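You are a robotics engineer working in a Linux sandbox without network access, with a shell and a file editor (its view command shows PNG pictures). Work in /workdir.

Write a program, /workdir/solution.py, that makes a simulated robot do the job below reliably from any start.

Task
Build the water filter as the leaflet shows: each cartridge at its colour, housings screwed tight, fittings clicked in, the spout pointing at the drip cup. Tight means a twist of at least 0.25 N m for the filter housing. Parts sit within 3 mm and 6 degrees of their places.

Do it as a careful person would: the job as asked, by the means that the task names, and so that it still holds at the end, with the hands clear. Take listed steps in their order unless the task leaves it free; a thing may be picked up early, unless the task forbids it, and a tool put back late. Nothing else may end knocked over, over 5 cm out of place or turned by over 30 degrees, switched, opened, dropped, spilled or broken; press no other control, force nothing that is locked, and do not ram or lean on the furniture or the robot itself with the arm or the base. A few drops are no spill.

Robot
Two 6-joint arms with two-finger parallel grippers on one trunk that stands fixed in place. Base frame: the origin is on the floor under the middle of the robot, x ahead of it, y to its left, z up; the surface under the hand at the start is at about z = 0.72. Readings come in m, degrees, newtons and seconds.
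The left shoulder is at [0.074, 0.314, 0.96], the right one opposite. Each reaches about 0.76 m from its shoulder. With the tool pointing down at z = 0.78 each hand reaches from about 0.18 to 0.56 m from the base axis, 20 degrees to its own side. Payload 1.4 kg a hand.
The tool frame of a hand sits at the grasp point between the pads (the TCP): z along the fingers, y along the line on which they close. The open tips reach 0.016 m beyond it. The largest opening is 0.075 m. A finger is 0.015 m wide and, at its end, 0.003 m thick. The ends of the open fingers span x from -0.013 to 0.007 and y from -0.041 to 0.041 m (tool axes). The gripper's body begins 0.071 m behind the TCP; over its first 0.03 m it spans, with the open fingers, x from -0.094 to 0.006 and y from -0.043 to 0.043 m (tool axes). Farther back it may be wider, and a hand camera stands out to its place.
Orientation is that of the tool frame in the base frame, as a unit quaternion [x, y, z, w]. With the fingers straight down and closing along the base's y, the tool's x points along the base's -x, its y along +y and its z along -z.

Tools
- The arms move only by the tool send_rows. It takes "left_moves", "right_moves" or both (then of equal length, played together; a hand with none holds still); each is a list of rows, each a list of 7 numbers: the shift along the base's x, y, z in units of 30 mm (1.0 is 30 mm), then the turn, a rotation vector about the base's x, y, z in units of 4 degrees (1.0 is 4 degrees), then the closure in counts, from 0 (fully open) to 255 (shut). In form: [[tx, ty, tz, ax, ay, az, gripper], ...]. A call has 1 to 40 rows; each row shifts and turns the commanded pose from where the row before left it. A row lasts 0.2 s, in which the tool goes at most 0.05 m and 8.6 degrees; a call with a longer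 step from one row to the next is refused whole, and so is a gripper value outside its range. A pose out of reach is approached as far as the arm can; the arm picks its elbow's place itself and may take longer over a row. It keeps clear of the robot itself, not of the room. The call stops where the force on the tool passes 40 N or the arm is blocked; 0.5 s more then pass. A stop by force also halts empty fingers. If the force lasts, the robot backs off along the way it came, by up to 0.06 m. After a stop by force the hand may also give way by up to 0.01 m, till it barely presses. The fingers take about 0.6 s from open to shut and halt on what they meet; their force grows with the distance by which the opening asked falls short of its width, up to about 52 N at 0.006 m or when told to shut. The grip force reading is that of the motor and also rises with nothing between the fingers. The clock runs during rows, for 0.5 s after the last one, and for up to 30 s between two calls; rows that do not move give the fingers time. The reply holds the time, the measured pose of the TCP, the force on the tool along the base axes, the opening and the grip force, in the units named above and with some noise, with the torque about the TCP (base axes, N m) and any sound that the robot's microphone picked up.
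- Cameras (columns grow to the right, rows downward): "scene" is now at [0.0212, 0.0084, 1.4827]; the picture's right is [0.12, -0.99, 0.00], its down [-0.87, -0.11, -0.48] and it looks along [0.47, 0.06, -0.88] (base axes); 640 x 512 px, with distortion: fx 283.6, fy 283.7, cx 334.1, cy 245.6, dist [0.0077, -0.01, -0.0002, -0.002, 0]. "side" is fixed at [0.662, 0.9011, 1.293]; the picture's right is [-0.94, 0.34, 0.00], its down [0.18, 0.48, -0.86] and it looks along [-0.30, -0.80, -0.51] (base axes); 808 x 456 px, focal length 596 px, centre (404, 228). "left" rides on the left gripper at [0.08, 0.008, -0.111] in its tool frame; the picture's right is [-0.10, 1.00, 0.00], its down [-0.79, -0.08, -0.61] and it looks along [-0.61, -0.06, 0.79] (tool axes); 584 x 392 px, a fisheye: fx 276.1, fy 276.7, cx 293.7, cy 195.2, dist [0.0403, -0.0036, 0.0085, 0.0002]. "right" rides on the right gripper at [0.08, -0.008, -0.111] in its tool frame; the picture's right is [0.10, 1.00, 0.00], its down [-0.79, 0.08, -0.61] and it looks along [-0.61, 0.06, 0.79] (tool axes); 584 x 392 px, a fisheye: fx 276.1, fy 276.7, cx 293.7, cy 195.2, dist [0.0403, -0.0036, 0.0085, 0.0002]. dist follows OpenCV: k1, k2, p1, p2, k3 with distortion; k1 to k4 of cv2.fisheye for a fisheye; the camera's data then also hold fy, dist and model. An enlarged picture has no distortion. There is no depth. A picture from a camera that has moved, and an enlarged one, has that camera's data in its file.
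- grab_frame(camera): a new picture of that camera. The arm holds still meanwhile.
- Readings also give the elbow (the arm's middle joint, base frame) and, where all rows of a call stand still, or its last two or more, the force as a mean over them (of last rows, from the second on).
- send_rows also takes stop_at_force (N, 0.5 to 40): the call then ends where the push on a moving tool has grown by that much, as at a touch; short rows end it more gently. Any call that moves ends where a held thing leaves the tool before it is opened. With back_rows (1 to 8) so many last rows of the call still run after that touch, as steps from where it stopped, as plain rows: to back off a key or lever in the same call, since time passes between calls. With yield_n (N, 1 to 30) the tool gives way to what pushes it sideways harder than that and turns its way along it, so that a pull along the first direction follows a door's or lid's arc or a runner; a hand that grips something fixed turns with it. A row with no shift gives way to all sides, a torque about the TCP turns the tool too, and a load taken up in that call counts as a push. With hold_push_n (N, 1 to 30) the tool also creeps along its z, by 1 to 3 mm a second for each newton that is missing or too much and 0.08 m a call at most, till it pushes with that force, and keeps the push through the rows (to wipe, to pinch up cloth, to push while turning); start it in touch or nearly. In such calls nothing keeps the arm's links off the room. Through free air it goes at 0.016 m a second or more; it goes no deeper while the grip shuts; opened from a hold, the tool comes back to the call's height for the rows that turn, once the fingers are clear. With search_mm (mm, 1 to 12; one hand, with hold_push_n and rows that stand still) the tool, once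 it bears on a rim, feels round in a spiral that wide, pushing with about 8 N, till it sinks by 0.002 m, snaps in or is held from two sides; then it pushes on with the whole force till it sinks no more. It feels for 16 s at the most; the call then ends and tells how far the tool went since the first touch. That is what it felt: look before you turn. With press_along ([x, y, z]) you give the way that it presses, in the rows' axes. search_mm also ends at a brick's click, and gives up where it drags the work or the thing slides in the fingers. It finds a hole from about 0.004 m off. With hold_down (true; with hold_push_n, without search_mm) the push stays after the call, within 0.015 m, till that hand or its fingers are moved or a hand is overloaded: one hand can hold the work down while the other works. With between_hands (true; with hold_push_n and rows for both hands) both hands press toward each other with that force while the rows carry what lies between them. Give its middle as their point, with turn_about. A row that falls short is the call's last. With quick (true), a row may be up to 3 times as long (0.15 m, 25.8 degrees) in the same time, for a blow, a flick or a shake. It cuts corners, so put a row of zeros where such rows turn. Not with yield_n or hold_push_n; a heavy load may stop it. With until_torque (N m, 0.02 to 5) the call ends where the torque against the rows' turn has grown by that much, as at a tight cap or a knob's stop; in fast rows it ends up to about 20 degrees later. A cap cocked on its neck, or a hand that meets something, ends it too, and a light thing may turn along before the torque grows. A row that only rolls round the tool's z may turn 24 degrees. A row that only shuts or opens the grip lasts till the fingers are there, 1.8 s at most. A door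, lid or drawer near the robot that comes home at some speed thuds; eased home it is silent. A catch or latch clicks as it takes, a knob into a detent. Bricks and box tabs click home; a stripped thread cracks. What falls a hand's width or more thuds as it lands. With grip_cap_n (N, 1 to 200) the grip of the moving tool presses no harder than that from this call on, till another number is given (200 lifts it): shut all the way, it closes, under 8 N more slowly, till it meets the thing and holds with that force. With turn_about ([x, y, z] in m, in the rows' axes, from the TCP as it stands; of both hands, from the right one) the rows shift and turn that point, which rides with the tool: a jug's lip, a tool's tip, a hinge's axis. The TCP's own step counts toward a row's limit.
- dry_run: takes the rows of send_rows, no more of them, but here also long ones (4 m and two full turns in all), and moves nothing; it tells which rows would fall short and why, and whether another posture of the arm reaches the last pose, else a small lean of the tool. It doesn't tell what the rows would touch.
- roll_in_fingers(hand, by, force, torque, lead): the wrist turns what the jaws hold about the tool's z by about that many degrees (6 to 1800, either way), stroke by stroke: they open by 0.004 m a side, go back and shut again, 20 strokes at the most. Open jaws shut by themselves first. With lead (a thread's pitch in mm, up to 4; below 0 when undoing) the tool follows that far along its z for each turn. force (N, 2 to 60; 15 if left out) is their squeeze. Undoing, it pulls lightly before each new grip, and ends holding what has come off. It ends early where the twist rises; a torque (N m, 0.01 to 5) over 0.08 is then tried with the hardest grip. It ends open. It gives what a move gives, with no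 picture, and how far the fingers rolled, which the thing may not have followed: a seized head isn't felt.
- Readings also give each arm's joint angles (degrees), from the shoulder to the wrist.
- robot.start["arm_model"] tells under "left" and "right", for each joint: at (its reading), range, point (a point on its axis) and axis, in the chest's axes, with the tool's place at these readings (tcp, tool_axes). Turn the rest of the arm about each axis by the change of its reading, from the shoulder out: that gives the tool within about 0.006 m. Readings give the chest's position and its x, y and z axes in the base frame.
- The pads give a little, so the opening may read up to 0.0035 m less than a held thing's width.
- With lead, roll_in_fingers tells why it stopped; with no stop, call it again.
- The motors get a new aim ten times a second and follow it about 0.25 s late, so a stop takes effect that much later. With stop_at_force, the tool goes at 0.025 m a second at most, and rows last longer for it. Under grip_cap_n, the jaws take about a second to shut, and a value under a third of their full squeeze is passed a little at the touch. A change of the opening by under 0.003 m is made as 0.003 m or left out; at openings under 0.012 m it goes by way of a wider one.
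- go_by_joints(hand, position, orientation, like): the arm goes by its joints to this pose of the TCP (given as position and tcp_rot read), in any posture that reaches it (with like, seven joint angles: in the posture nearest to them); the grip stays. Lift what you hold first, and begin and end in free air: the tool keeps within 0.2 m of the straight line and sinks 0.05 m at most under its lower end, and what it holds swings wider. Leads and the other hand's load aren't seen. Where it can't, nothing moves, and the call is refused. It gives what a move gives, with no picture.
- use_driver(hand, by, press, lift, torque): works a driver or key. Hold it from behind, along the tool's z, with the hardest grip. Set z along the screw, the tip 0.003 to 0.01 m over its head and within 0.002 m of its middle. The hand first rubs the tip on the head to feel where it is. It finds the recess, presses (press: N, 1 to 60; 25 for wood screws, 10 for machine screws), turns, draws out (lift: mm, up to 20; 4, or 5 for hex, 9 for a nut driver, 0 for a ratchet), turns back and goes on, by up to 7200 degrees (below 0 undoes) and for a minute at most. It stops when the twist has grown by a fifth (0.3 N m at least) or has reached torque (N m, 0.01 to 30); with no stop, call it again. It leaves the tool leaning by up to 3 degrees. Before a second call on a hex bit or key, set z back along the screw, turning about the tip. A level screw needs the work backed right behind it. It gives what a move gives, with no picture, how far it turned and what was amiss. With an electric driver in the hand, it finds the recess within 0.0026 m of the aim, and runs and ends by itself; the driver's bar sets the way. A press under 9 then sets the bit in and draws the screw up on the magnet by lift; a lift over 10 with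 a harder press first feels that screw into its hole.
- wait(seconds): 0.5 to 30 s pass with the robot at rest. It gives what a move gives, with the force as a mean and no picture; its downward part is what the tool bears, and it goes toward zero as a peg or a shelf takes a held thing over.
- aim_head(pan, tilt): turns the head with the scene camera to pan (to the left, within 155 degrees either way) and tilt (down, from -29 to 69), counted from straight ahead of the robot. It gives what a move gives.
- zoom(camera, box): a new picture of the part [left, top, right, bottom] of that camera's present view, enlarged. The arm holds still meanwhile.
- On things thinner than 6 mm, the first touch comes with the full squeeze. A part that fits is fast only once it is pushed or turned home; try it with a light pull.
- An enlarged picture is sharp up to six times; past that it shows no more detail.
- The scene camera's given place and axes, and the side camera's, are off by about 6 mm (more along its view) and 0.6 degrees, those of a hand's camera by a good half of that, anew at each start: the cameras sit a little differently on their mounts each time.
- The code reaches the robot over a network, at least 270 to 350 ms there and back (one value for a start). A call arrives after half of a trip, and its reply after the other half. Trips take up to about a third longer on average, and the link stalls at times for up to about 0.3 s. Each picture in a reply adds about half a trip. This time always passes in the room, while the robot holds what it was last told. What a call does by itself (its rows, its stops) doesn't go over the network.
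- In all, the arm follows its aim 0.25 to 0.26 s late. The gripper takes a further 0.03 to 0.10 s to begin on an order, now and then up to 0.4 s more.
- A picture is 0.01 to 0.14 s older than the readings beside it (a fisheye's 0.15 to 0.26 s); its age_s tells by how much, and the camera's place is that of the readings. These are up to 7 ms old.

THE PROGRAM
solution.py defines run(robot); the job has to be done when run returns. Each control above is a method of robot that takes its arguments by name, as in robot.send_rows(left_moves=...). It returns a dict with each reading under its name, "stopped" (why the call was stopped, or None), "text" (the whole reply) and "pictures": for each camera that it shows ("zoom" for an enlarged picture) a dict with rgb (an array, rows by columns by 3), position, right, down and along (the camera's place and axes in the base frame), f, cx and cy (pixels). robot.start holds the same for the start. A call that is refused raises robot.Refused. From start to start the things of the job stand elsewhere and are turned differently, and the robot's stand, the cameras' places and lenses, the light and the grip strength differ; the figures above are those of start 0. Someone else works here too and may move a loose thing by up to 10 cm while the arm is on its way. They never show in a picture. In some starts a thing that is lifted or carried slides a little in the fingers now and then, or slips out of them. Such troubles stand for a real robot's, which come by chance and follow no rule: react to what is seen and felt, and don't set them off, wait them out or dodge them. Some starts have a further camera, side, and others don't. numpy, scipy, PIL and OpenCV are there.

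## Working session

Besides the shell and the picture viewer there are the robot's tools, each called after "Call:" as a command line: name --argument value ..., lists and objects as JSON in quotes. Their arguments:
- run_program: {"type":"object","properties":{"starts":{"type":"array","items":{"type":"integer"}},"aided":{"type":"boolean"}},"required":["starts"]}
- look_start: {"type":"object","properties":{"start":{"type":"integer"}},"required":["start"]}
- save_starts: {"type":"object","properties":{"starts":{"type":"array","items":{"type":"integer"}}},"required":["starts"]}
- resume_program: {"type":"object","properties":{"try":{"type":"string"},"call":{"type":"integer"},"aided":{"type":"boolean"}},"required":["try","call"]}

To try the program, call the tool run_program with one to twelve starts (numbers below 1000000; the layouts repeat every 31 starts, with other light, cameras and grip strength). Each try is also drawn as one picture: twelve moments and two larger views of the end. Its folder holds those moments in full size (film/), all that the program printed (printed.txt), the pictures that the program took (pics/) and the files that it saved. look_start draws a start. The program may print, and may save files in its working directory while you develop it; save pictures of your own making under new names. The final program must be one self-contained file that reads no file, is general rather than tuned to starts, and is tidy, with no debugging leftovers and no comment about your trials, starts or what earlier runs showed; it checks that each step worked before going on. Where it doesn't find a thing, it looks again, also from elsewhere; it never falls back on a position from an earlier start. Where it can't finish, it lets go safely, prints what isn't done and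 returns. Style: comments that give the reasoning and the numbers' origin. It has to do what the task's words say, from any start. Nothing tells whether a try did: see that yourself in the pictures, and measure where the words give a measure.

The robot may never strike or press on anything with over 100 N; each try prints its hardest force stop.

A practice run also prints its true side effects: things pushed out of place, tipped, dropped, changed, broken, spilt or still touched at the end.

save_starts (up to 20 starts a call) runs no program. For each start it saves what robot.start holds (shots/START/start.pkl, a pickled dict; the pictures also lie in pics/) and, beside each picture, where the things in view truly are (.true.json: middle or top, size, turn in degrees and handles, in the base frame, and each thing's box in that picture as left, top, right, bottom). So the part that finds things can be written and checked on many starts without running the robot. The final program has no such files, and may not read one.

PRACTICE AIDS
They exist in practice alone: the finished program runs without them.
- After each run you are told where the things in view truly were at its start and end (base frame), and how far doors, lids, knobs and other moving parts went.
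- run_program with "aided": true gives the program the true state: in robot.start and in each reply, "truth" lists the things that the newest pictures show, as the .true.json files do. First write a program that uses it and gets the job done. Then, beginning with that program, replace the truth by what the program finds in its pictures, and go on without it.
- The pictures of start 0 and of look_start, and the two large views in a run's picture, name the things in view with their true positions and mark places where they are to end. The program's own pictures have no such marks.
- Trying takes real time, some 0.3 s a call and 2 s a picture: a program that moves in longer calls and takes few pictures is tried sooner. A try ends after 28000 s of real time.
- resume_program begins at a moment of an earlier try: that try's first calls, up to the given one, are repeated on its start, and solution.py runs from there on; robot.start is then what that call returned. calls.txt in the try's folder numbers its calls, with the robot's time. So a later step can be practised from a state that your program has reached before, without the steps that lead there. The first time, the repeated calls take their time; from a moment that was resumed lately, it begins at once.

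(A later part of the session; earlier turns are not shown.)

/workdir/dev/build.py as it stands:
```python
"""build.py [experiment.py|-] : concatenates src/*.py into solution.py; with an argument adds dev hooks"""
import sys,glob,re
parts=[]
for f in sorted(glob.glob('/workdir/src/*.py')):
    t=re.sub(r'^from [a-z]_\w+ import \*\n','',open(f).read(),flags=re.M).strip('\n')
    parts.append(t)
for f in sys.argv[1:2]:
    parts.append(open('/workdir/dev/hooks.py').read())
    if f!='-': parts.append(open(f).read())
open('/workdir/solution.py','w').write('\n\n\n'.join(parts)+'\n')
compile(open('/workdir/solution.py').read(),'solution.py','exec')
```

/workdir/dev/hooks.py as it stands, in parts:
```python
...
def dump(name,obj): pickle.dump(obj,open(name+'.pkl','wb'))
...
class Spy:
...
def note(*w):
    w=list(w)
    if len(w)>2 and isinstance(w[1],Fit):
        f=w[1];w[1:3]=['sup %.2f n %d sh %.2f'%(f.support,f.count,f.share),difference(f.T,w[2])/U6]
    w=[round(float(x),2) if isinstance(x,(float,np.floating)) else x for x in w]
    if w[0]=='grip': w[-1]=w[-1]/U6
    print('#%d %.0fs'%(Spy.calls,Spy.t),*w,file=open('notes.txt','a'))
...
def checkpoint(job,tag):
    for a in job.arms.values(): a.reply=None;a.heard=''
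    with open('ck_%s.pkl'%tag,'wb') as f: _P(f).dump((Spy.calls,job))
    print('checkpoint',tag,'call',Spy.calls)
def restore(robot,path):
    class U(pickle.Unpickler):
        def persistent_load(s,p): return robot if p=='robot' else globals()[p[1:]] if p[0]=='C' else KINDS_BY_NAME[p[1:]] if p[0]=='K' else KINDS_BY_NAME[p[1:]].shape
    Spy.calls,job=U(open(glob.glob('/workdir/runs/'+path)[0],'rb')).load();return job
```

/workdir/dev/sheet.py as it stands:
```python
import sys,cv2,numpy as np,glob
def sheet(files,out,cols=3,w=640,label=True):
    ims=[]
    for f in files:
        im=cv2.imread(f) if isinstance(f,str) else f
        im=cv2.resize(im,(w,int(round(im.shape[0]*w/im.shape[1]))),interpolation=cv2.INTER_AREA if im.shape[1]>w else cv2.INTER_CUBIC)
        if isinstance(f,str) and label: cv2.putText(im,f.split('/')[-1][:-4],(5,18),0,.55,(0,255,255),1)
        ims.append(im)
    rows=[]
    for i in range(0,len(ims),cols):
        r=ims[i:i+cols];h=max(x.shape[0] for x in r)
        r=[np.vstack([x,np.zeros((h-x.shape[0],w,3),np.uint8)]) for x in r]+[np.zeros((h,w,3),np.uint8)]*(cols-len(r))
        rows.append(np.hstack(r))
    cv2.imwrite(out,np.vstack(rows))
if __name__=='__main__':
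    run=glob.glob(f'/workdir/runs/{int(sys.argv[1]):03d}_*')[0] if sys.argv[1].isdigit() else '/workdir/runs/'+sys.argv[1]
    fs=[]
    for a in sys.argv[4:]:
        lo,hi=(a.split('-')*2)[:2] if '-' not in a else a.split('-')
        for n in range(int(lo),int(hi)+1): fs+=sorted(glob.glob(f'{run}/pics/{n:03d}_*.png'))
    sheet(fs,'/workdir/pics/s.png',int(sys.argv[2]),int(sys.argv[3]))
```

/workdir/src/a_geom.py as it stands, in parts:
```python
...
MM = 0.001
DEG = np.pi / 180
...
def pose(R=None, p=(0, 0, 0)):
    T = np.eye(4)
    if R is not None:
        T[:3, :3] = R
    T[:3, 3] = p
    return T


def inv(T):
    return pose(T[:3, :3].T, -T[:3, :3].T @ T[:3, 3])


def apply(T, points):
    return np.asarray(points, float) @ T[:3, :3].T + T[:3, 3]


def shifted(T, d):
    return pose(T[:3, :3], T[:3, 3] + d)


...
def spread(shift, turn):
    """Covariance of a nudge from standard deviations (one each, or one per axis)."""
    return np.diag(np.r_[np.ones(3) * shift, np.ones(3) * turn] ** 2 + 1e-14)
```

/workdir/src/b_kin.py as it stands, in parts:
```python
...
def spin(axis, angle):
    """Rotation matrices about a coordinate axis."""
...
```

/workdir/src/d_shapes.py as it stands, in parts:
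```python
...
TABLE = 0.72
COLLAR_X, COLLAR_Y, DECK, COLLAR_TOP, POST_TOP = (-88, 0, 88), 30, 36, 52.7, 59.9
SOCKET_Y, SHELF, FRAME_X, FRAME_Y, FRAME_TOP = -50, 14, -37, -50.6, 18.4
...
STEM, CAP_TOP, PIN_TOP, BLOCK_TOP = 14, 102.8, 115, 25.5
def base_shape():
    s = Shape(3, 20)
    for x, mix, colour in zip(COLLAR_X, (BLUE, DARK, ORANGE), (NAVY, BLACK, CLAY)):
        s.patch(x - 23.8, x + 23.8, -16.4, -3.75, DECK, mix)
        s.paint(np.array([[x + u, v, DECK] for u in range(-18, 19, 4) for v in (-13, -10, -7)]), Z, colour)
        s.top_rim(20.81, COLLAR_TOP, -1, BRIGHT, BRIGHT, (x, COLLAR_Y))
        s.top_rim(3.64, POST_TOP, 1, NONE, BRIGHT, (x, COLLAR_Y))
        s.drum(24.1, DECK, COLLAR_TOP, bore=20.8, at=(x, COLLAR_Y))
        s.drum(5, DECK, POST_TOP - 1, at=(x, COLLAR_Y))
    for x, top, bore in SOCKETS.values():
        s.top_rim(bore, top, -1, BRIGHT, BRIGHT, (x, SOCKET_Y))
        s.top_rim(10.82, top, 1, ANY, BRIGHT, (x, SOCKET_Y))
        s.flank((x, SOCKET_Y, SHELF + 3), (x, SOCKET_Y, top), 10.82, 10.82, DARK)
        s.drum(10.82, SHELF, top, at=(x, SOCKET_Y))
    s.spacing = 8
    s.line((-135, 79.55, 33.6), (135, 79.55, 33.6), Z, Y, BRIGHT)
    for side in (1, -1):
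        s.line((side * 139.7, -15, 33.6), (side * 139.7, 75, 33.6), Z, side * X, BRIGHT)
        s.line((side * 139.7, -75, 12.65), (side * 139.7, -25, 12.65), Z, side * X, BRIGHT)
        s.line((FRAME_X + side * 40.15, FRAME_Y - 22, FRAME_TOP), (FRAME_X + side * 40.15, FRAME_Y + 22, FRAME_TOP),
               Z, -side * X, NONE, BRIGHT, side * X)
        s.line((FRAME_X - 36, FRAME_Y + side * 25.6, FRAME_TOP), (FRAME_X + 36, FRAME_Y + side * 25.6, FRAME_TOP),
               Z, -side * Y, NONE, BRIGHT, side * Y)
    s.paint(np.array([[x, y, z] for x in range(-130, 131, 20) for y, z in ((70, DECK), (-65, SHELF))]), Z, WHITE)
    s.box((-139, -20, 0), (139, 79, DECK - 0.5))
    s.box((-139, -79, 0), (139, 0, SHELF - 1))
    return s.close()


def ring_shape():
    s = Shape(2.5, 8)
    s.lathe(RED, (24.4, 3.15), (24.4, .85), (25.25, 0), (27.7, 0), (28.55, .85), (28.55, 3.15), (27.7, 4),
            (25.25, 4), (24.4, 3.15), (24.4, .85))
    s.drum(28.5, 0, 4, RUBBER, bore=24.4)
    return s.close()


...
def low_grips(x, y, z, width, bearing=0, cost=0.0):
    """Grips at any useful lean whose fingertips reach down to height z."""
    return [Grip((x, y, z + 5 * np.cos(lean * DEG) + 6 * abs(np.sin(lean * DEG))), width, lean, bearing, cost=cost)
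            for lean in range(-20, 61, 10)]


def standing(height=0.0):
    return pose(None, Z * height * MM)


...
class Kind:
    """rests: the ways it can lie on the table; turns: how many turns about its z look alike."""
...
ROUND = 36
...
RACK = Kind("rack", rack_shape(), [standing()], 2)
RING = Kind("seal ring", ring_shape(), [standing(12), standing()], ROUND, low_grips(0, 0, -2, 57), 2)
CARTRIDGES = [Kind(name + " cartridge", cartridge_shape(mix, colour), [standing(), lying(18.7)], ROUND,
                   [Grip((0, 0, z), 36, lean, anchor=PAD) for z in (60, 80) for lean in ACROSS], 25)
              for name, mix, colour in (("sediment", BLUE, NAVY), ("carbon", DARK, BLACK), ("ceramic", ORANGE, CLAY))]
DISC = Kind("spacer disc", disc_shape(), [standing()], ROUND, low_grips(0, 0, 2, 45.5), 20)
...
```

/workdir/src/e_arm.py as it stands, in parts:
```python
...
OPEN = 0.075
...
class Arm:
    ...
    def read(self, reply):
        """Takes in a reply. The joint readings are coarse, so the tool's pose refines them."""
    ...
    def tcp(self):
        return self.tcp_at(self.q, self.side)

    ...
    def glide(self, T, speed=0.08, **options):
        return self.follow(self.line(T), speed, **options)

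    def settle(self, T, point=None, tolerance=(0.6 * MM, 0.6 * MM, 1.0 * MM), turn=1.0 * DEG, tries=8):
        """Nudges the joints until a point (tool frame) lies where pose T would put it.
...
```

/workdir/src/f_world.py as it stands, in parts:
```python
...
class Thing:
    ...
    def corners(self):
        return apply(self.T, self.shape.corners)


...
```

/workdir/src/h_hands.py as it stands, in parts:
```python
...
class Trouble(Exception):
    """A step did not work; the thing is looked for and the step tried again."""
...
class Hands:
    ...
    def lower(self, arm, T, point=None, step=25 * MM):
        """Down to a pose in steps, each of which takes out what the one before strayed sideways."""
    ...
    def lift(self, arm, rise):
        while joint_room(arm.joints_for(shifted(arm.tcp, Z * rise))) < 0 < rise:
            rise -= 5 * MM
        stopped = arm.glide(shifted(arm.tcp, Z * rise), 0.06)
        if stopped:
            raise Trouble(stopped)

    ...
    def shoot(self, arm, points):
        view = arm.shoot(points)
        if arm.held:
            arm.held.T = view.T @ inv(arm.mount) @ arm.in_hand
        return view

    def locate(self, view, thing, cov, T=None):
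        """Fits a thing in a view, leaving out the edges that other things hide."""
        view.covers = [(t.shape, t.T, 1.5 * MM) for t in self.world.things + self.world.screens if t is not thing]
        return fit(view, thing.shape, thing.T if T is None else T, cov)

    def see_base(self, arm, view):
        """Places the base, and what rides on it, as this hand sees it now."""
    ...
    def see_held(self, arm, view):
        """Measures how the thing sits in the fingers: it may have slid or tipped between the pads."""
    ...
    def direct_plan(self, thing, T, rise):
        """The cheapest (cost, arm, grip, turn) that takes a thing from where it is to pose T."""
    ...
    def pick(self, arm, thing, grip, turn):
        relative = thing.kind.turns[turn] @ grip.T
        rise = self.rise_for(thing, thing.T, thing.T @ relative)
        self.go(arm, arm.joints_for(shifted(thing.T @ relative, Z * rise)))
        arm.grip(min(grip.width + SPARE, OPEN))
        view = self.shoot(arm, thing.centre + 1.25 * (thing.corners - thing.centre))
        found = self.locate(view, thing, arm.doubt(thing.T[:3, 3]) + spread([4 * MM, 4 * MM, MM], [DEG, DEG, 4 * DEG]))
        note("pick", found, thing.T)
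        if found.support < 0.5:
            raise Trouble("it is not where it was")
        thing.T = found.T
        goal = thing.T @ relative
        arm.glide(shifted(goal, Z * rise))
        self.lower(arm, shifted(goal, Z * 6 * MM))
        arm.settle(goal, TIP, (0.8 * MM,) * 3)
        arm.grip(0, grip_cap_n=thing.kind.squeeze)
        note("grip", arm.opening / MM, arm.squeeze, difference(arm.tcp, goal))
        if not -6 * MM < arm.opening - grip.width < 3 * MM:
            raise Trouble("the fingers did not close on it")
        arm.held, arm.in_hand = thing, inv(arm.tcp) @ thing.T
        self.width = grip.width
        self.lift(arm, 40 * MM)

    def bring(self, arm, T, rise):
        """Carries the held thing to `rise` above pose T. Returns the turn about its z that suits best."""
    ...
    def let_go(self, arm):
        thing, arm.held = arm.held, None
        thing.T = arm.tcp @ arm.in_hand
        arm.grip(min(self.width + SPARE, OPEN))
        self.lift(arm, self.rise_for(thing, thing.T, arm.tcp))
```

View /workdir/pics/s.png

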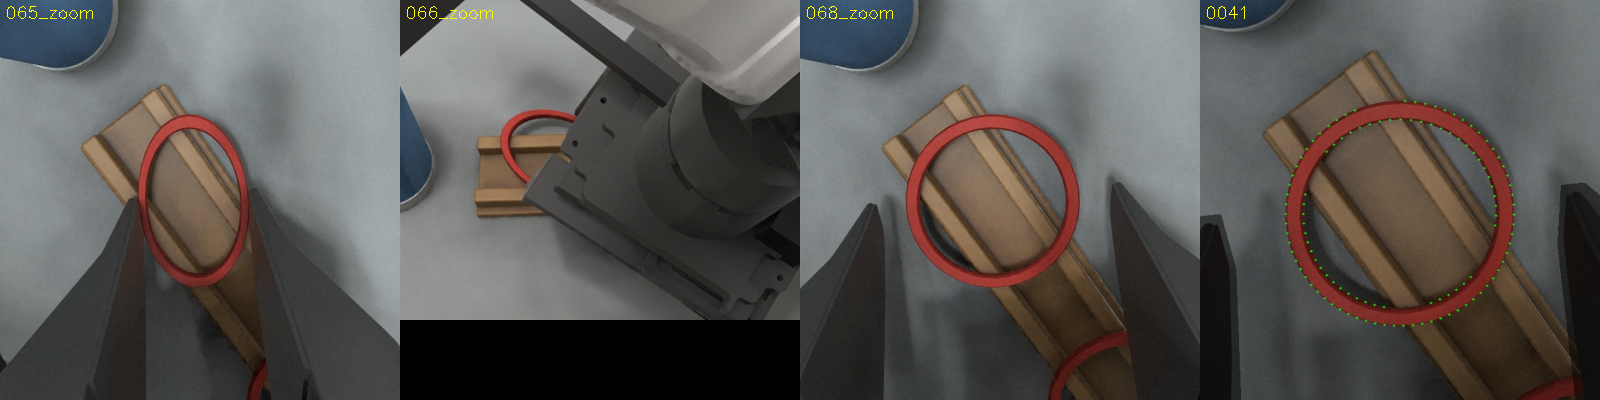

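```bash
cd /workdir && python3 - <<'E'
s=open('src/h_hands.py').read()
s=s.replace('''        arm.grip(0, grip_cap_n=thing.kind.squeeze)
''','''        arm.grip(getattr(grip, "ask", 0), grip_cap_n=thing.kind.squeeze)
''')
s=s.replace('''    def locate(self, view''','''    def frame(self, arm, *things):
        """A picture that takes in the things."""
        if arm.held:
            arm.held.T = arm.tcp @ arm.in_hand
        return self.shoot(arm, np.vstack([t.centre + 1.2 * (t.corners - t.centre) for t in things]))

    def locate(self, view''')
s=s.replace("view = self.shoot(arm, thing.centre + 1.25 * (thing.corners - thing.centre))","view = self.frame(arm, thing)")
open('src/h_hands.py','w').write(s)
E
cat >> dev/hooks.py <<'E'
def rel(job,thing,seat): 
    T=inv(job.base.T@seat)@thing.T;return np.r_[T[:3,3]/MM,T[:2,2]/DEG]
def see_both(job,arm,at,r=.075):
    arm.held.T=arm.tcp@arm.in_hand;c=apply(job.base.T,at)
    v=job.shoot(arm,np.vstack([arm.held.corners,c+r*np.array([X,-X,Y,-Y])]));job.see_held(arm,v);job.see_base(arm,v)
def see_seated(job,arm,thing,seat,r=.075,cov=None):
    c=(job.base.T@seat)[:3,3];thing.T=job.base.T@seat
    v=job.shoot(arm,np.vstack([thing.corners,c+r*np.array([X,-X,Y,-Y])]));job.see_base(arm,v)
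    f=job.locate(v,thing,spread(np.array([2,2,8])*MM,6*DEG) if cov is None else cov,job.base.T@seat);thing.T=f.T;note('seated',f.support,f.count,rel(job,thing,seat))
E
cat > dev/x4.py <<'E'
def run(robot):
    robot=Spy(robot);job=restore(robot,'013_start0/ck_cal.pkl')
    rings=[t for t in job.world.things if t.kind is RING];RING.squeeze=20
    for k,ring in enumerate(rings):
      try:
        seat=pose(None,np.array([COLLAR_X[k],COLLAR_Y,DECK])*MM)
        if k!=1:
            RING.grips=low_grips(0,0,-2,57)
            for g in RING.grips: g.ask=(55.5,0,56.6)[k]*MM
        else: RING.grips=low_grips(0,26.5,0.5,4.1)+low_grips(0,-26.5,0.5,4.1)
        top=shifted(seat,Z*(COLLAR_TOP-DECK)*MM)
        cost,arm,grip,turn=job.direct_plan(ring,job.base.T@top,.045);note('plan',cost,arm.hand,RING.grips.index(grip),turn)
        job.pick(arm,ring,grip,turn);job.see_held(arm,job.frame(arm,ring))
        S=job.bring(arm,job.base.T@top,.035)
        goal=lambda up: shifted(job.base.T@top@S,Z*up*MM)@inv(arm.in_hand)
        see_both(job,arm,top[:3,3]);note('rel',rel(job,ring,top))
        job.lower(arm,goal(4));arm.settle(goal(4),arm.in_hand[:3,3])
        see_both(job,arm,top[:3,3]);note('rel',rel(job,ring,top))
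        note('settle',arm.settle(goal(0),arm.in_hand[:3,3],(.4*MM,.4*MM,.8*MM)))
        see_both(job,arm,top[:3,3]);note('rel',rel(job,ring,top),arm.opening/MM)
        job.let_go(arm);see_seated(job,arm,ring,seat);job.mounted.append(ring)
      except Trouble as e: note('TROUBLE',e);arm.held=None;arm.grip(OPEN);job.lift(arm,.04)
    checkpoint(job,'rings');dump('spy',Spy.log)
E
python3 dev/build.py dev/x4.py
cat > dev/fits.py <<'E'
import sys,glob;sys.path[:0]=['/workdir/dev']
from sheet import *
run=sorted(glob.glob('/workdir/runs/'+sys.argv[1]+'*'))[0];fs=sorted(glob.glob(run+'/fits/*.jpg'))
sel=[f for f in fs if any(int(a.split('-')[0])<=int(f[-8:-4])<=int(a.split('-')[-1]) for a in sys.argv[4:])] if len(sys.argv)>4 else fs
sheet(sel,'/workdir/pics/s.png',int(sys.argv[2]),int(sys.argv[3]))
E
```

```text
(no output)
```

Call:
resume_program --try "013_start0" --call 38

```text
start 0: the program ran to its end; ended at 150 s after 50 calls; force stops 0; side effects: none; picture: runs/015_start0/film.png
truly, at the start (base frame, m): water filter base middle [0.483, 0.079, 0.75], turned -94.0 degrees; seal ring middle [0.312, 0.158, 0.734], turned -81.0 degrees; sediment cartridge middle [0.304, 0.233, 0.777], turned 176.0 degrees; spacer disc middle [0.322, -0.364, 0.725], turned -51.0 degrees; seal ring middle [0.326, 0.071, 0.734], turned -81.0 degrees; carbon cartridge middle [0.484, 0.269, 0.777], turned -87.0 degrees; spacer disc middle [0.408, -0.328, 0.725], turned 30.0 degrees; seal ring middle [0.339, -0.015, 0.734], turned -81.0 degrees; ceramic cartridge middle [0.578, 0.317, 0.777], turned 89.0 degrees; spacer disc middle [0.502, -0.12, 0.725], turned 43.0 degrees; drip cup middle [0.264, -0.138, 0.73], turned -113.0 degrees; drip grid middle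 [0.282, 0.417, 0.733], turned 81.0 degrees; filter housing middle [0.355, 0.361, 0.785], turned -84.0 degrees; filter housing middle [0.463, 0.343, 0.785], turned -71.0 degrees; filter housing middle [0.663, 0.407, 0.748], turned -4.0 degrees; inlet nipple middle [0.606, -0.161, 0.73], turned 82.0 degrees
truly, at the end (base frame, m): water filter base middle [0.483, 0.079, 0.75], turned -94.0 degrees; seal ring middle [0.311, 0.158, 0.734], turned -80.0 degrees; sediment cartridge middle [0.304, 0.233, 0.777], turned 176.0 degrees; spacer disc middle [0.322, -0.364, 0.725], turned -51.0 degrees; seal ring middle [0.513, 0.076, 0.758], turned -174.0 degrees; carbon cartridge middle [0.484, 0.269, 0.777], turned -87.0 degrees; spacer disc middle [0.408, -0.328, 0.725], turned 30.0 degrees; seal ring middle [0.339, -0.015, 0.734], turned -81.0 degrees; ceramic cartridge middle [0.578, 0.317, 0.777], turned 89.0 degrees; spacer disc middle [0.502, -0.12, 0.725], turned 43.0 degrees; drip cup middle [0.264, -0.138, 0.73], turned -113.0 degrees; drip grid middle [0.282, 0.417, 0.733], turned 81.0 degrees; filter housing middle [0.355, 0.361, 0.785], turned -84.0 degrees; filter housing middle [0.463, 0.343, 0.785], turned -71.0 degrees; filter housing middle [0.663, 0.407, 0.748], turned -4.0 degrees; inlet nipple middle [0.606, -0.161, 0.73], turned 82.0 degrees
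checkpoint rings call 88
```

```bash
cd /workdir && cat runs/015*/notes.txt; python3 dev/fits.py 015 6 300
```

```text
#38 0s plan 0.43 left 0 33
#41 81s pick sup 1.00 n 116 sh 0.87 [-0.47 -0.43  0.3  -0.07  0.34  0.  ]
#48 90s grip 55.0 0.1 [-0.41  0.99  0.39  0.55  0.02  0.03]
#50 93s held sup 0.05 n 121 sh 0.91 [-0.64  0.13 -7.35  2.06 -0.88 -0.06]
#50 93s TROUBLE it is not seen in the fingers
#52 96s plan 0.69 left 12 9
#55 105s pick sup 1.00 n 117 sh 0.85 [-0.02 -0.36 -0.04  0.09  0.07  0.  ]
#60 113s grip 4.2 21.9 [ 0.69 -0.7  -0.75  0.04 -0.41 -0.24]
#62 115s held sup 0.93 n 99 sh 0.72 [ 0.56 -1.12  0.04  0.13  0.13  0.01]
#64 120s held sup 1.00 n 98 sh 0.72 [ 0.1  -0.13 -0.11 -0.15 -0.12 -0.01]
#64 120s base sup 0.84 n 197 sh 0.43 [ 0.8  -1.15 -0.72  0.02 -0.16 -0.11]
#64 120s rel [ 1.15 -0.99 33.99  0.15  0.18]
#68 124s held sup 1.00 n 97 sh 0.71 [-0.01 -0.07  0.04 -0.01  0.16 -0.  ]
#68 124s base sup 0.79 n 189 sh 0.41 [-0.54 -0.31 -0.13 -0.09  0.08 -0.02]
#68 124s rel [0.17 0.52 3.83 0.46 0.18]
#70 127s settle True
#71 127s held sup 1.00 n 99 sh 0.72 [ 0.06 -0.1  -0.2  -0.12 -0.25 -0.  ]
#71 127s base sup 0.79 n 197 sh 0.42 [-0.16  0.13  0.02 -0.07  0.04 -0.  ]
#71 127s rel [ 0.41  0.33 -0.22  0.24 -0.25] 4.2
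#74 130s base sup 0.80 n 152 sh 0.33 [ 0.68 -0.43  0.64 -0.07 -0.12 -0.06]
#74 130s seated 0.94 47 [ 0.22  0.18 -1.06  0.31  0.13]
#74 130s plan 0.43 left 5 4
#77 136s pick sup 0.87 n 124 sh 0.91 [ 1.86 -1.19  0.66  0.2   0.31 -0.  ]
#84 144s grip 57.0 0.0 [-0.39  0.19 -0.71  0.02  0.23 -0.05]
#86 146s held sup 0.09 n 119 sh 0.86 [-0.78  0.61  1.54 -6.51 -7.61  0.06]
#86 146s TROUBLE it is not seen in the fingers
```

```bash
cd /workdir && python3 dev/fits.py 015 4 400 62-74
```

```text
(no output)
```

View /workdir/pics/s.png

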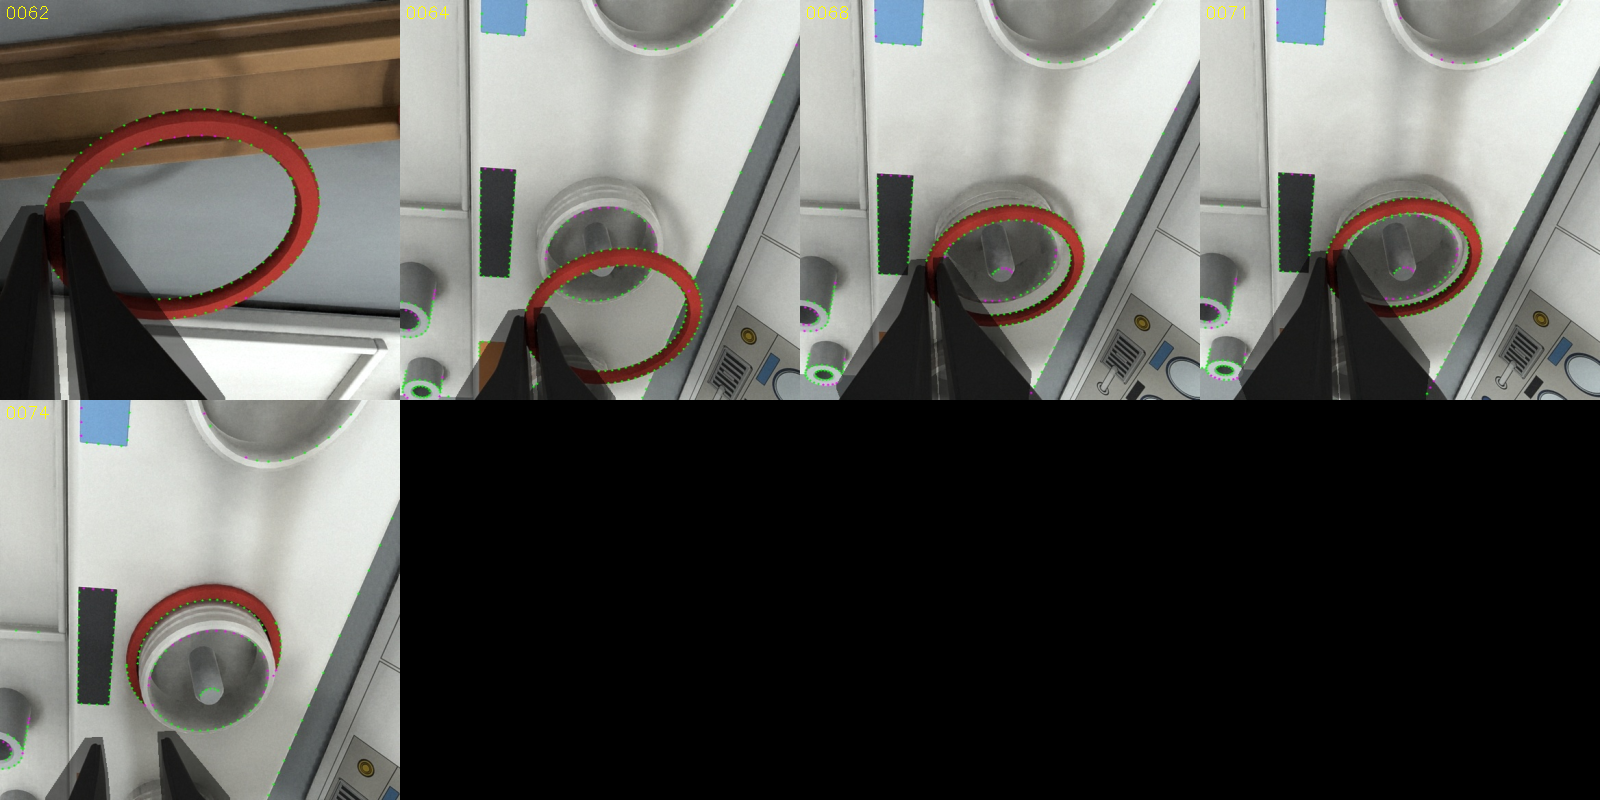

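```bash
cd /workdir && python3 - <<'E'
s=open('src/d_shapes.py').read()
s=s.replace('''RING = Kind("seal ring", ring_shape(), [standing(12), standing()], ROUND, low_grips(0, 0, -2, 57), 2)''',
'''# A ring squashes at the lightest squeeze across it, so it is taken by its wall.
RING = Kind("seal ring", ring_shape(), [standing(12), standing()], ROUND,
            low_grips(0, 26.5, 0.7, 4.1) + low_grips(0, -26.5, 0.7, 4.1), 20)''')
s=s.replace("COLLAR_X, COLLAR_Y, DECK, COLLAR_TOP, POST_TOP = (-88, 0, 88), 30, 36, 52.7, 59.9","COLLAR_X, COLLAR_Y, DECK, COLLAR_TOP, POST_TOP = (-88, 0, 88), 30, 35.3, 52.7, 59.9")
s=s.replace("-3.75, DECK, mix)","-3.75, DECK + 0.7, mix)").replace("(139, 79, DECK - 0.5))","(139, 79, DECK))")
open('src/d_shapes.py','w').write(s)
s=open('src/h_hands.py').read()
s=s.replace('getattr(grip, "ask", 0)','0')
open('src/h_hands.py','w').write(s)
E
cat >> dev/hooks.py <<'E'
def put(job,thing,seat,entry,release,mate=None,go=True):
    entry*=MM;release*=MM;end=shifted(seat,Z*release);rise=entry-release+.025
    cost,arm,grip,turn=job.direct_plan(thing,job.base.T@end,rise);note('PLAN',thing.kind.name,cost,arm.hand,thing.kind.grips.index(grip),turn)
    if not np.isfinite(cost): raise Trouble('no plan')
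    job.pick(arm,thing,grip,turn);job.see_held(arm,job.frame(arm,thing))
    S=job.bring(arm,job.base.T@end,rise);aim=[seat]
    goal=lambda up: shifted(job.base.T@aim[0]@S,job.base.T[:3,2]*up)@inv(arm.in_hand)
    def look():
        arm.held.T=arm.tcp@arm.in_hand;c=apply(job.base.T,seat[:3,3]*[1,1,0]+[0,0,.036])
        v=job.shoot(arm,np.vstack([arm.held.corners,c+.07*np.array([X,-X,Y,-Y])]));job.see_held(arm,v);job.see_base(arm,v)
        if mate:
            f=job.locate(v,mate,spread(np.array([1,1,.5])*MM,.7*DEG));note('mate',f,mate.T);mate.T=f.T
            top=apply(inv(job.base.T)@f.T,[0,0,mate.shape.corners[:,2].max()]);aim[0]=pose(seat[:3,:3],[top[0],top[1],seat[2,3]])
        note('rel',rel(job,thing,seat),(aim[0]-seat)[:2,3]/MM)
    look();job.lower(arm,goal(entry+.005));arm.settle(goal(entry+.005),arm.in_hand[:3,3]);look()
    note('settle',arm.settle(goal(entry),arm.in_hand[:3,3],(.45*MM,.45*MM,1*MM)))
    h=entry
    while h>release+1e-4:
        h=max(release,h-(.006 if h>entry-.01 else .015));r=arm.glide(goal(h),.04);thing.T=arm.tcp@arm.in_hand;note(' at',h/MM,rel(job,thing,seat),arm.force,r)
    if release<entry: look()
    if go:
        job.let_go(arm);see_seated(job,arm,thing,seat);job.mounted.append(thing)
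    return arm
at=lambda x,y,z,yaw=0: pose(spin(2,yaw*DEG),np.array([x,y,z])*MM)
E
cat > dev/x4.py <<'E'
def run(robot):
    robot=Spy(robot);job=restore(robot,'013_start0/ck_cal.pkl');of=lambda k:[t for t in job.world.things if t.kind is k]
    for x,t in zip(COLLAR_X,of(RING)): put(job,t,at(x,COLLAR_Y,DECK),17,17)
    checkpoint(job,'rings')
    for x,k in zip(COLLAR_X,CARTRIDGES): put(job,of(k)[0],at(x,COLLAR_Y,DECK),25.5,2)
    checkpoint(job,'carts')
    for x,k,t in zip(COLLAR_X,CARTRIDGES,of(DISC)[::-1]): put(job,t,at(x,COLLAR_Y,DECK+CAP_TOP),13,2,of(k)[0])
    checkpoint(job,'discs');dump('spy',Spy.log)
E
python3 dev/build.py dev/x4.py
```

```text
(no output)
```

Call:
resume_program --try "013_start0" --call 38

```text
start 0: the program crashed; ended at 465 s after 283 calls; force stops 0; side effects: none; picture: runs/016_start0/film.png
truly, at the start (base frame, m): water filter base middle [0.483, 0.079, 0.75], turned -94.0 degrees; seal ring middle [0.312, 0.158, 0.734], turned -81.0 degrees; sediment cartridge middle [0.304, 0.233, 0.777], turned 176.0 degrees; spacer disc middle [0.322, -0.364, 0.725], turned -51.0 degrees; seal ring middle [0.326, 0.071, 0.734], turned -81.0 degrees; carbon cartridge middle [0.484, 0.269, 0.777], turned -87.0 degrees; spacer disc middle [0.408, -0.328, 0.725], turned 30.0 degrees; seal ring middle [0.339, -0.015, 0.734], turned -81.0 degrees; ceramic cartridge middle [0.578, 0.317, 0.777], turned 89.0 degrees; spacer disc middle [0.502, -0.12, 0.725], turned 43.0 degrees; drip cup middle [0.264, -0.138, 0.73], turned -113.0 degrees; drip grid middle [0.282, 0.417, 0.733], turned 81.0 degrees; filter housing middle [0.355, 0.361, 0.785], turned -84.0 degrees; filter housing middle [0.463, 0.343, 0.785],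 turned -71.0 degrees; filter housing middle [0.663, 0.407, 0.748], turned -4.0 degrees; inlet nipple middle [0.606, -0.161, 0.73], turned 82.0 degrees
truly, at the end (base frame, m): water filter base middle [0.483, 0.079, 0.75], turned -94.0 degrees; seal ring middle [0.52, 0.164, 0.758], turned 169.0 degrees; sediment cartridge middle [0.581, 0.055, 0.743], turned 176.0 degrees; spacer disc middle [0.423, 0.005, 0.748], turned 98.0 degrees; seal ring middle [0.513, 0.075, 0.758], turned -27.0 degrees; carbon cartridge middle [0.513, 0.077, 0.813], turned -114.0 degrees; spacer disc middle [0.513, 0.077, 0.866], turned 36.0 degrees; seal ring middle [0.506, -0.011, 0.758], turned -159.0 degrees; ceramic cartridge middle [0.506, -0.012, 0.813], turned 45.0 degrees; spacer disc middle [0.455, 0.29, 0.725], turned -112.0 degrees; drip cup middle [0.264, -0.138, 0.73], turned -113.0 degrees; drip grid middle [0.282, 0.417, 0.733], turned 81.0 degrees; filter housing middle [0.355, 0.361, 0.785], turned -84.0 degrees; filter housing middle [0.463, 0.343, 0.785], turned -71.0 degrees; filter housing middle [0.663, 0.407, 0.748], turned -4.0 degrees; inlet nipple middle [0.606, -0.161, 0.73], turned 82.0 degrees
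checkpoint rings call 116
checkpoint carts call 233
Traceback (most recent call last):
  File "solution.py", line 1480, in run
    for x,k,t in zip(COLLAR_X,CARTRIDGES,of(DISC)[::-1]): put(job,t,at(x,COLLAR_Y,DECK+CAP_TOP),13,2,of(k)[0])
                                                          ~~~^^^^^^^^^^^^^^^^^^^^^^^^^^^^^^^^^^^^^^^^^^^^^^^^^
  File "solution.py", line 1468, in put
    job.let_go(arm);see_seated(job,arm,thing,seat);job.mounted.append(thing)
                    ~~~~~~~~~~^^^^^^^^^^^^^^^^^^^^
  File "solution.py", line 1445, in see_seated
    v=job.shoot(arm,np.vstack([thing.corners,c+r*np.array([X,-X,Y,-Y])]));job.see_base(arm,v)
                                                                          ~~~~~~~~~~~~^^^^^^^
  File "solution.py", line 1286, in see_base
    raise Trouble("the base is not where it was")
<run_path>.Trouble: the base is not where it was
```

```bash
cd /workdir && grep -v -E " (held|base) sup (0.[789]|1)" runs/016*/notes.txt | cut -c1-130
```

```text
#38 0s PLAN seal ring 0.68 left 10 9
#41 80s pick sup 1.00 n 109 sh 0.80 [-0.55 -0.1   0.56 -0.03  0.33  0.  ]
#49 91s grip 4.2 21.5 [-0.06 -0.44 -0.52  0.24 -0.24  0.11]
#53 98s rel [-0.2  -0.33 41.18 -0.03 -0.28] [0. 0.]
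#57 103s rel [ 1.55 -0.39 19.94 -0.01 -0.46] [0. 0.]
#61 107s settle True
#64 111s seated 0.98 52 [ 0.5   0.22 -0.37  0.04 -0.6 ]
#64 111s PLAN seal ring 0.65 left 1 9
#67 117s pick sup 1.00 n 111 sh 0.81 [-0.55 -0.75  0.68  0.12  0.33  0.  ]
#72 125s grip 4.2 22.0 [-0.87  0.7  -1.89 -0.22  0.14 -0.31]
#77 132s rel [-2.21  1.53 40.6   0.23 -0.32] [0. 0.]
#81 137s rel [ 0.75 -0.46 22.18 -0.71  0.08] [0. 0.]
#85 142s settle True
#88 144s seated 0.96 49 [ 0.51  0.29 -1.12 -0.27 -0.8 ]
#88 144s PLAN seal ring 0.66 left 13 10
#91 149s pick sup 0.94 n 124 sh 0.91 [ 1.14 -1.98  0.52  0.3   0.1  -0.01]
#100 161s grip 3.0 22.6 [ 0.48 -0.34  0.48  0.36  0.12 -0.23]
#105 169s base sup 0.67 n 99 sh 0.22 [ 0.1   0.22 -0.75 -0.06 -0.27 -0.15]
#105 169s rel [ 1.77 -1.86 38.69 -1.53  4.84] [0. 0.]
#110 174s rel [ 2.   -0.81 20.92 -0.49 -0.04] [0. 0.]
#113 178s settle True
#116 181s seated 0.96 45 [ 0.64  0.43 -0.89  0.51  0.18]
#116 181s PLAN sediment cartridge 1.03 left 33 8
#120 189s pick sup 1.00 n 47 sh 1.00 [-1.35  4.97  3.34  3.05  0.07 -0.03]
#125 197s grip 35.8 24.5 [ 0.39 -0.61 -0.69 -0.22 -0.11  0.1 ]
#129 203s rel [ 5.17  1.95 50.21 -0.35 -0.35] [0. 0.]
#133 208s held sup 0.66 n 29 sh 0.62 [ 0.02 -0.05  0.05 -0.04 -0.11 -0.05]
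#133 208s rel [-0.53  0.33 30.07  0.27 -0.52] [0. 0.]
#141 216s settle False
#142 218s  at 19.5 [-1.03  1.77 26.33  0.49 -0.56] [-2.5 -0.2  3.8] None
#143 220s  at 13.5 [-2.13  3.49 25.5   0.96 -1.28] [ 0.8 -0.8  6.1] None
#144 222s  at 2.0 [-5.49  7.   24.59  1.83 -2.42] [-1.3 -1.1  7.8] None
#145 222s rel [-8.39  8.28 25.34  2.87 -2.97] [0. 0.]
#148 227s seated 0.16 85 [ 5.27  1.46  8.17 -7.98 -7.23]
#148 227s PLAN carbon cartridge 1.04 left 43 12
#152 237s pick sup 0.78 n 152 sh 1.00 [-2.02 -0.15  2.44  0.09  0.18 -0.01]
#163 250s grip 36.3 24.7 [-0.32  0.11 -0.26  0.22  0.08 -0.02]
#165 252s held sup 0.67 n 112 sh 0.74 [-0.38  0.21 -1.78  0.39 -0.56 -0.11]
#169 260s held sup 0.68 n 109 sh 0.72 [ 0.96  0.08 -0.04  0.06 -0.93 -0.03]
#169 260s rel [-3.28 -3.26 45.55  1.05  0.94] [0. 0.]
#179 271s rel [ 1.02  1.7  30.55 -0.47  0.57] [0. 0.]
#184 277s settle True
#185 278s  at 19.5 [ 0.22 -2.36 15.8   0.26  0.6 ] [1.8 0.4 1.2] None
#186 280s  at 13.5 [ 0.04 -2.22 10.54 -0.11  0.53] [-3.   1.   3.7] None
#187 281s  at 2.0 [-0.26 -1.98 -0.23  0.21  0.51] [-3.9  4.1  4.6] None
#188 281s rel [-0.39  0.08  2.04  0.    1.27] [0. 0.]
#191 285s seated 0.8 112 [-0.09 -1.19  2.34 -0.33  0.79]
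#191 285s PLAN ceramic cartridge 1.32 left 41 30
#194 290s pick sup 0.71 n 182 sh 1.00 [-2.24  0.98  2.53  0.11  0.25  0.01]
#204 302s grip 36.5 24.6 [-0.16 -0.24 -0.64 -0.1   0.23  0.17]
#209 312s held sup 0.69 n 113 sh 0.75 [-0.92  0.37 -0.26  0.46  1.41  0.04]
#209 312s rel [-7.12 -5.97 41.79  1.62  3.48] [0. 0.]
#218 321s held sup 0.69 n 114 sh 0.76 [-0.14  0.07 -0.02  0.05  0.11 -0.  ]
#218 321s rel [ 0.85  1.04 30.97 -0.1   0.26] [0. 0.]
#226 330s settle False
#227 332s  at 19.5 [-2.2  -2.09 14.52  0.43  0.86] [ 0.5 -1.7  1.7] None
#228 334s  at 13.5 [-0.78 -2.98  8.34  0.47  0.66] [0.7 0.9 1.4] None
#229 335s  at 2.0 [-0.38 -1.48  1.71  0.34  0.31] [ 0.  -0.9  1.5] None
#230 335s rel [-0.23 -0.89  2.66  0.36 -0.25] [0. 0.]
#233 340s seated 0.76 149 [ 0.02  0.75  3.35 -0.09 -0.33]
#233 340s PLAN spacer disc 1.05 left 6 32
#237 346s pick sup 0.84 n 94 sh 1.00 [ 2.98 -0.82 -0.72  0.08  0.72  0.01]
#243 354s grip 44.5 18.9 [ 2.63 -3.09  2.04 -0.52 -0.73 -0.41]
#248 363s mate sup 0.08 n 172 sh 0.94 [ 0.91  1.13 -0.01 -0.11  0.34 -0.07]
#248 363s rel [ 2.54  0.58 33.27 -0.2   0.58] [-12.24 -11.54]
#251 367s mate sup 0.07 n 137 sh 0.75 [ 0.88  2.2  -0.28 -0.99 -0.3  -0.08]
#251 367s rel [-11.69 -12.33  19.25   0.13   0.09] [-16.41 -11.52]
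#254 370s settle True
#255 372s  at 7.0 [-15.63 -12.1    5.19   0.06   0.38] [ 0.4 -0.5  2.6] None
#256 373s  at 2.0 [-16.79 -12.25  -0.35   0.4    0.35] [0.3 1.4 2.7] None
#257 373s mate sup 0.05 n 95 sh 0.52 [ 0.71  0.67 -0.15 -0.51  0.03 -0.07]
#257 373s rel [-16.75 -12.2    0.6    0.48   1.  ] [-18.14 -10.85]
#260 377s seated 0.14 83 [ 4.17 -1.74  5.67  7.39 -0.32]
#260 377s PLAN spacer disc 0.72 right 6 0
#264 384s pick sup 0.80 n 94 sh 1.00 [ 3.48  0.87 -0.01 -0.5   0.39 -0.  ]
#270 392s grip 44.6 18.5 [ 0.   -0.09 -0.32  0.07  0.08  0.05]
#275 403s mate sup 0.64 n 152 sh 0.82 [-0.22 -0.85  1.04 -0.16  0.06  0.  ]
#275 403s rel [ 1.92 -1.66 35.52 -0.59  0.71] [-0.22  0.33]
#281 409s mate sup 0.69 n 127 sh 0.68 [ 0.27  0.58 -0.23  0.49 -0.44 -0.  ]
#281 409s rel [-1.04 -0.21 16.65  0.36  0.66] [ 0.22 -0.28]
#285 414s settle True
#286 416s  at 7.0 [-1.45  0.45 11.38  0.58 -0.36] [9.5 7.4 2. ] None
#287 418s  at 2.0 [ 0.52  1.38  1.6   0.14 -0.36] [0.9 1.3 2.7] None
#288 418s mate sup 0.88 n 101 sh 0.54 [ 0.25 -0.09 -0.08  0.8  -0.47 -0.  ]
#288 418s rel [-0.44  1.66  2.12  0.16 -0.99] [ 1.93 -0.9 ]
#291 422s seated 1.0 59 [-0.53  1.67  2.16 -0.34  0.84]
#291 422s PLAN spacer disc 0.72 right 5 33
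#295 430s pick sup 0.99 n 95 sh 1.00 [ 2.17 -1.    0.23  0.13  0.26  0.  ]
#301 438s grip 44.3 18.0 [ 0.24 -0.85 -0.34 -0.1  -0.46  0.02]
#306 448s mate sup 0.60 n 164 sh 0.91 [-0.1  -0.94  0.59  1.03 -0.33  0.03]
#306 448s rel [ 2.16  2.85 34.78 -0.61  0.19] [ 1.11 -1.34]
#309 451s mate sup 0.60 n 129 sh 0.72 [-0.44 -2.   -0.37  1.02 -0.93  0.01]
#309 451s rel [ 1.19  1.29 13.97  0.12  0.11] [ 1.71 -4.91]
#315 458s settle True
#316 459s  at 7.0 [ 3.51 -4.77  5.55 -0.58  0.37] [-3.9 -4.   0.8] None
#317 460s  at 2.0 [ 1.99 -2.24  5.27  0.03 -0.11] [-1.8 -0.4  2.8] None
#318 460s base sup 0.53 n 167 sh 0.37 [-2.11 -2.49  0.74 -0.2   0.31  0.01]
#318 460s mate sup 0.51 n 105 sh 0.58 [ 1.35 -1.93  0.13  0.07  0.67  0.01]
#318 460s rel [ 4.34  1.25 -3.97 -0.03 -0.16] [-7.23 -6.01]
#321 464s base sup 0.40 n 91 sh 0.21 [-0.71 -2.68  1.26  0.07 -0.    0.58]
```

```bash
cd /workdir && python3 dev/fits.py 016 4 400 120 127 133 145 152 165 179 191 194 218 230 233; ls runs/016*/fits | tr '\n' ' '
```

```text
0041.jpg 0051.jpg 0053.jpg 0057.jpg 0064.jpg 0067.jpg 0074.jpg 0077.jpg 0081.jpg 0088.jpg 0091.jpg 0102.jpg 0105.jpg 0110.jpg 0116.jpg 0120.jpg 0127.jpg 0129.jpg 0133.jpg 0145.jpg 0148.jpg 0152.jpg 0165.jpg 0169.jpg 0179.jpg 0188.jpg 0191.jpg 0194.jpg 0206.jpg 0209.jpg 0218.jpg 0230.jpg 0233.jpg 0237.jpg 0245.jpg 0248.jpg 0251.jpg 0257.jpg 0260.jpg 0264.jpg 0272.jpg 0275.jpg 0281.jpg 0288.jpg 0291.jpg 0295.jpg 0303.jpg 0306.jpg 0309.jpg 0318.jpg 0321.jpg 
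```

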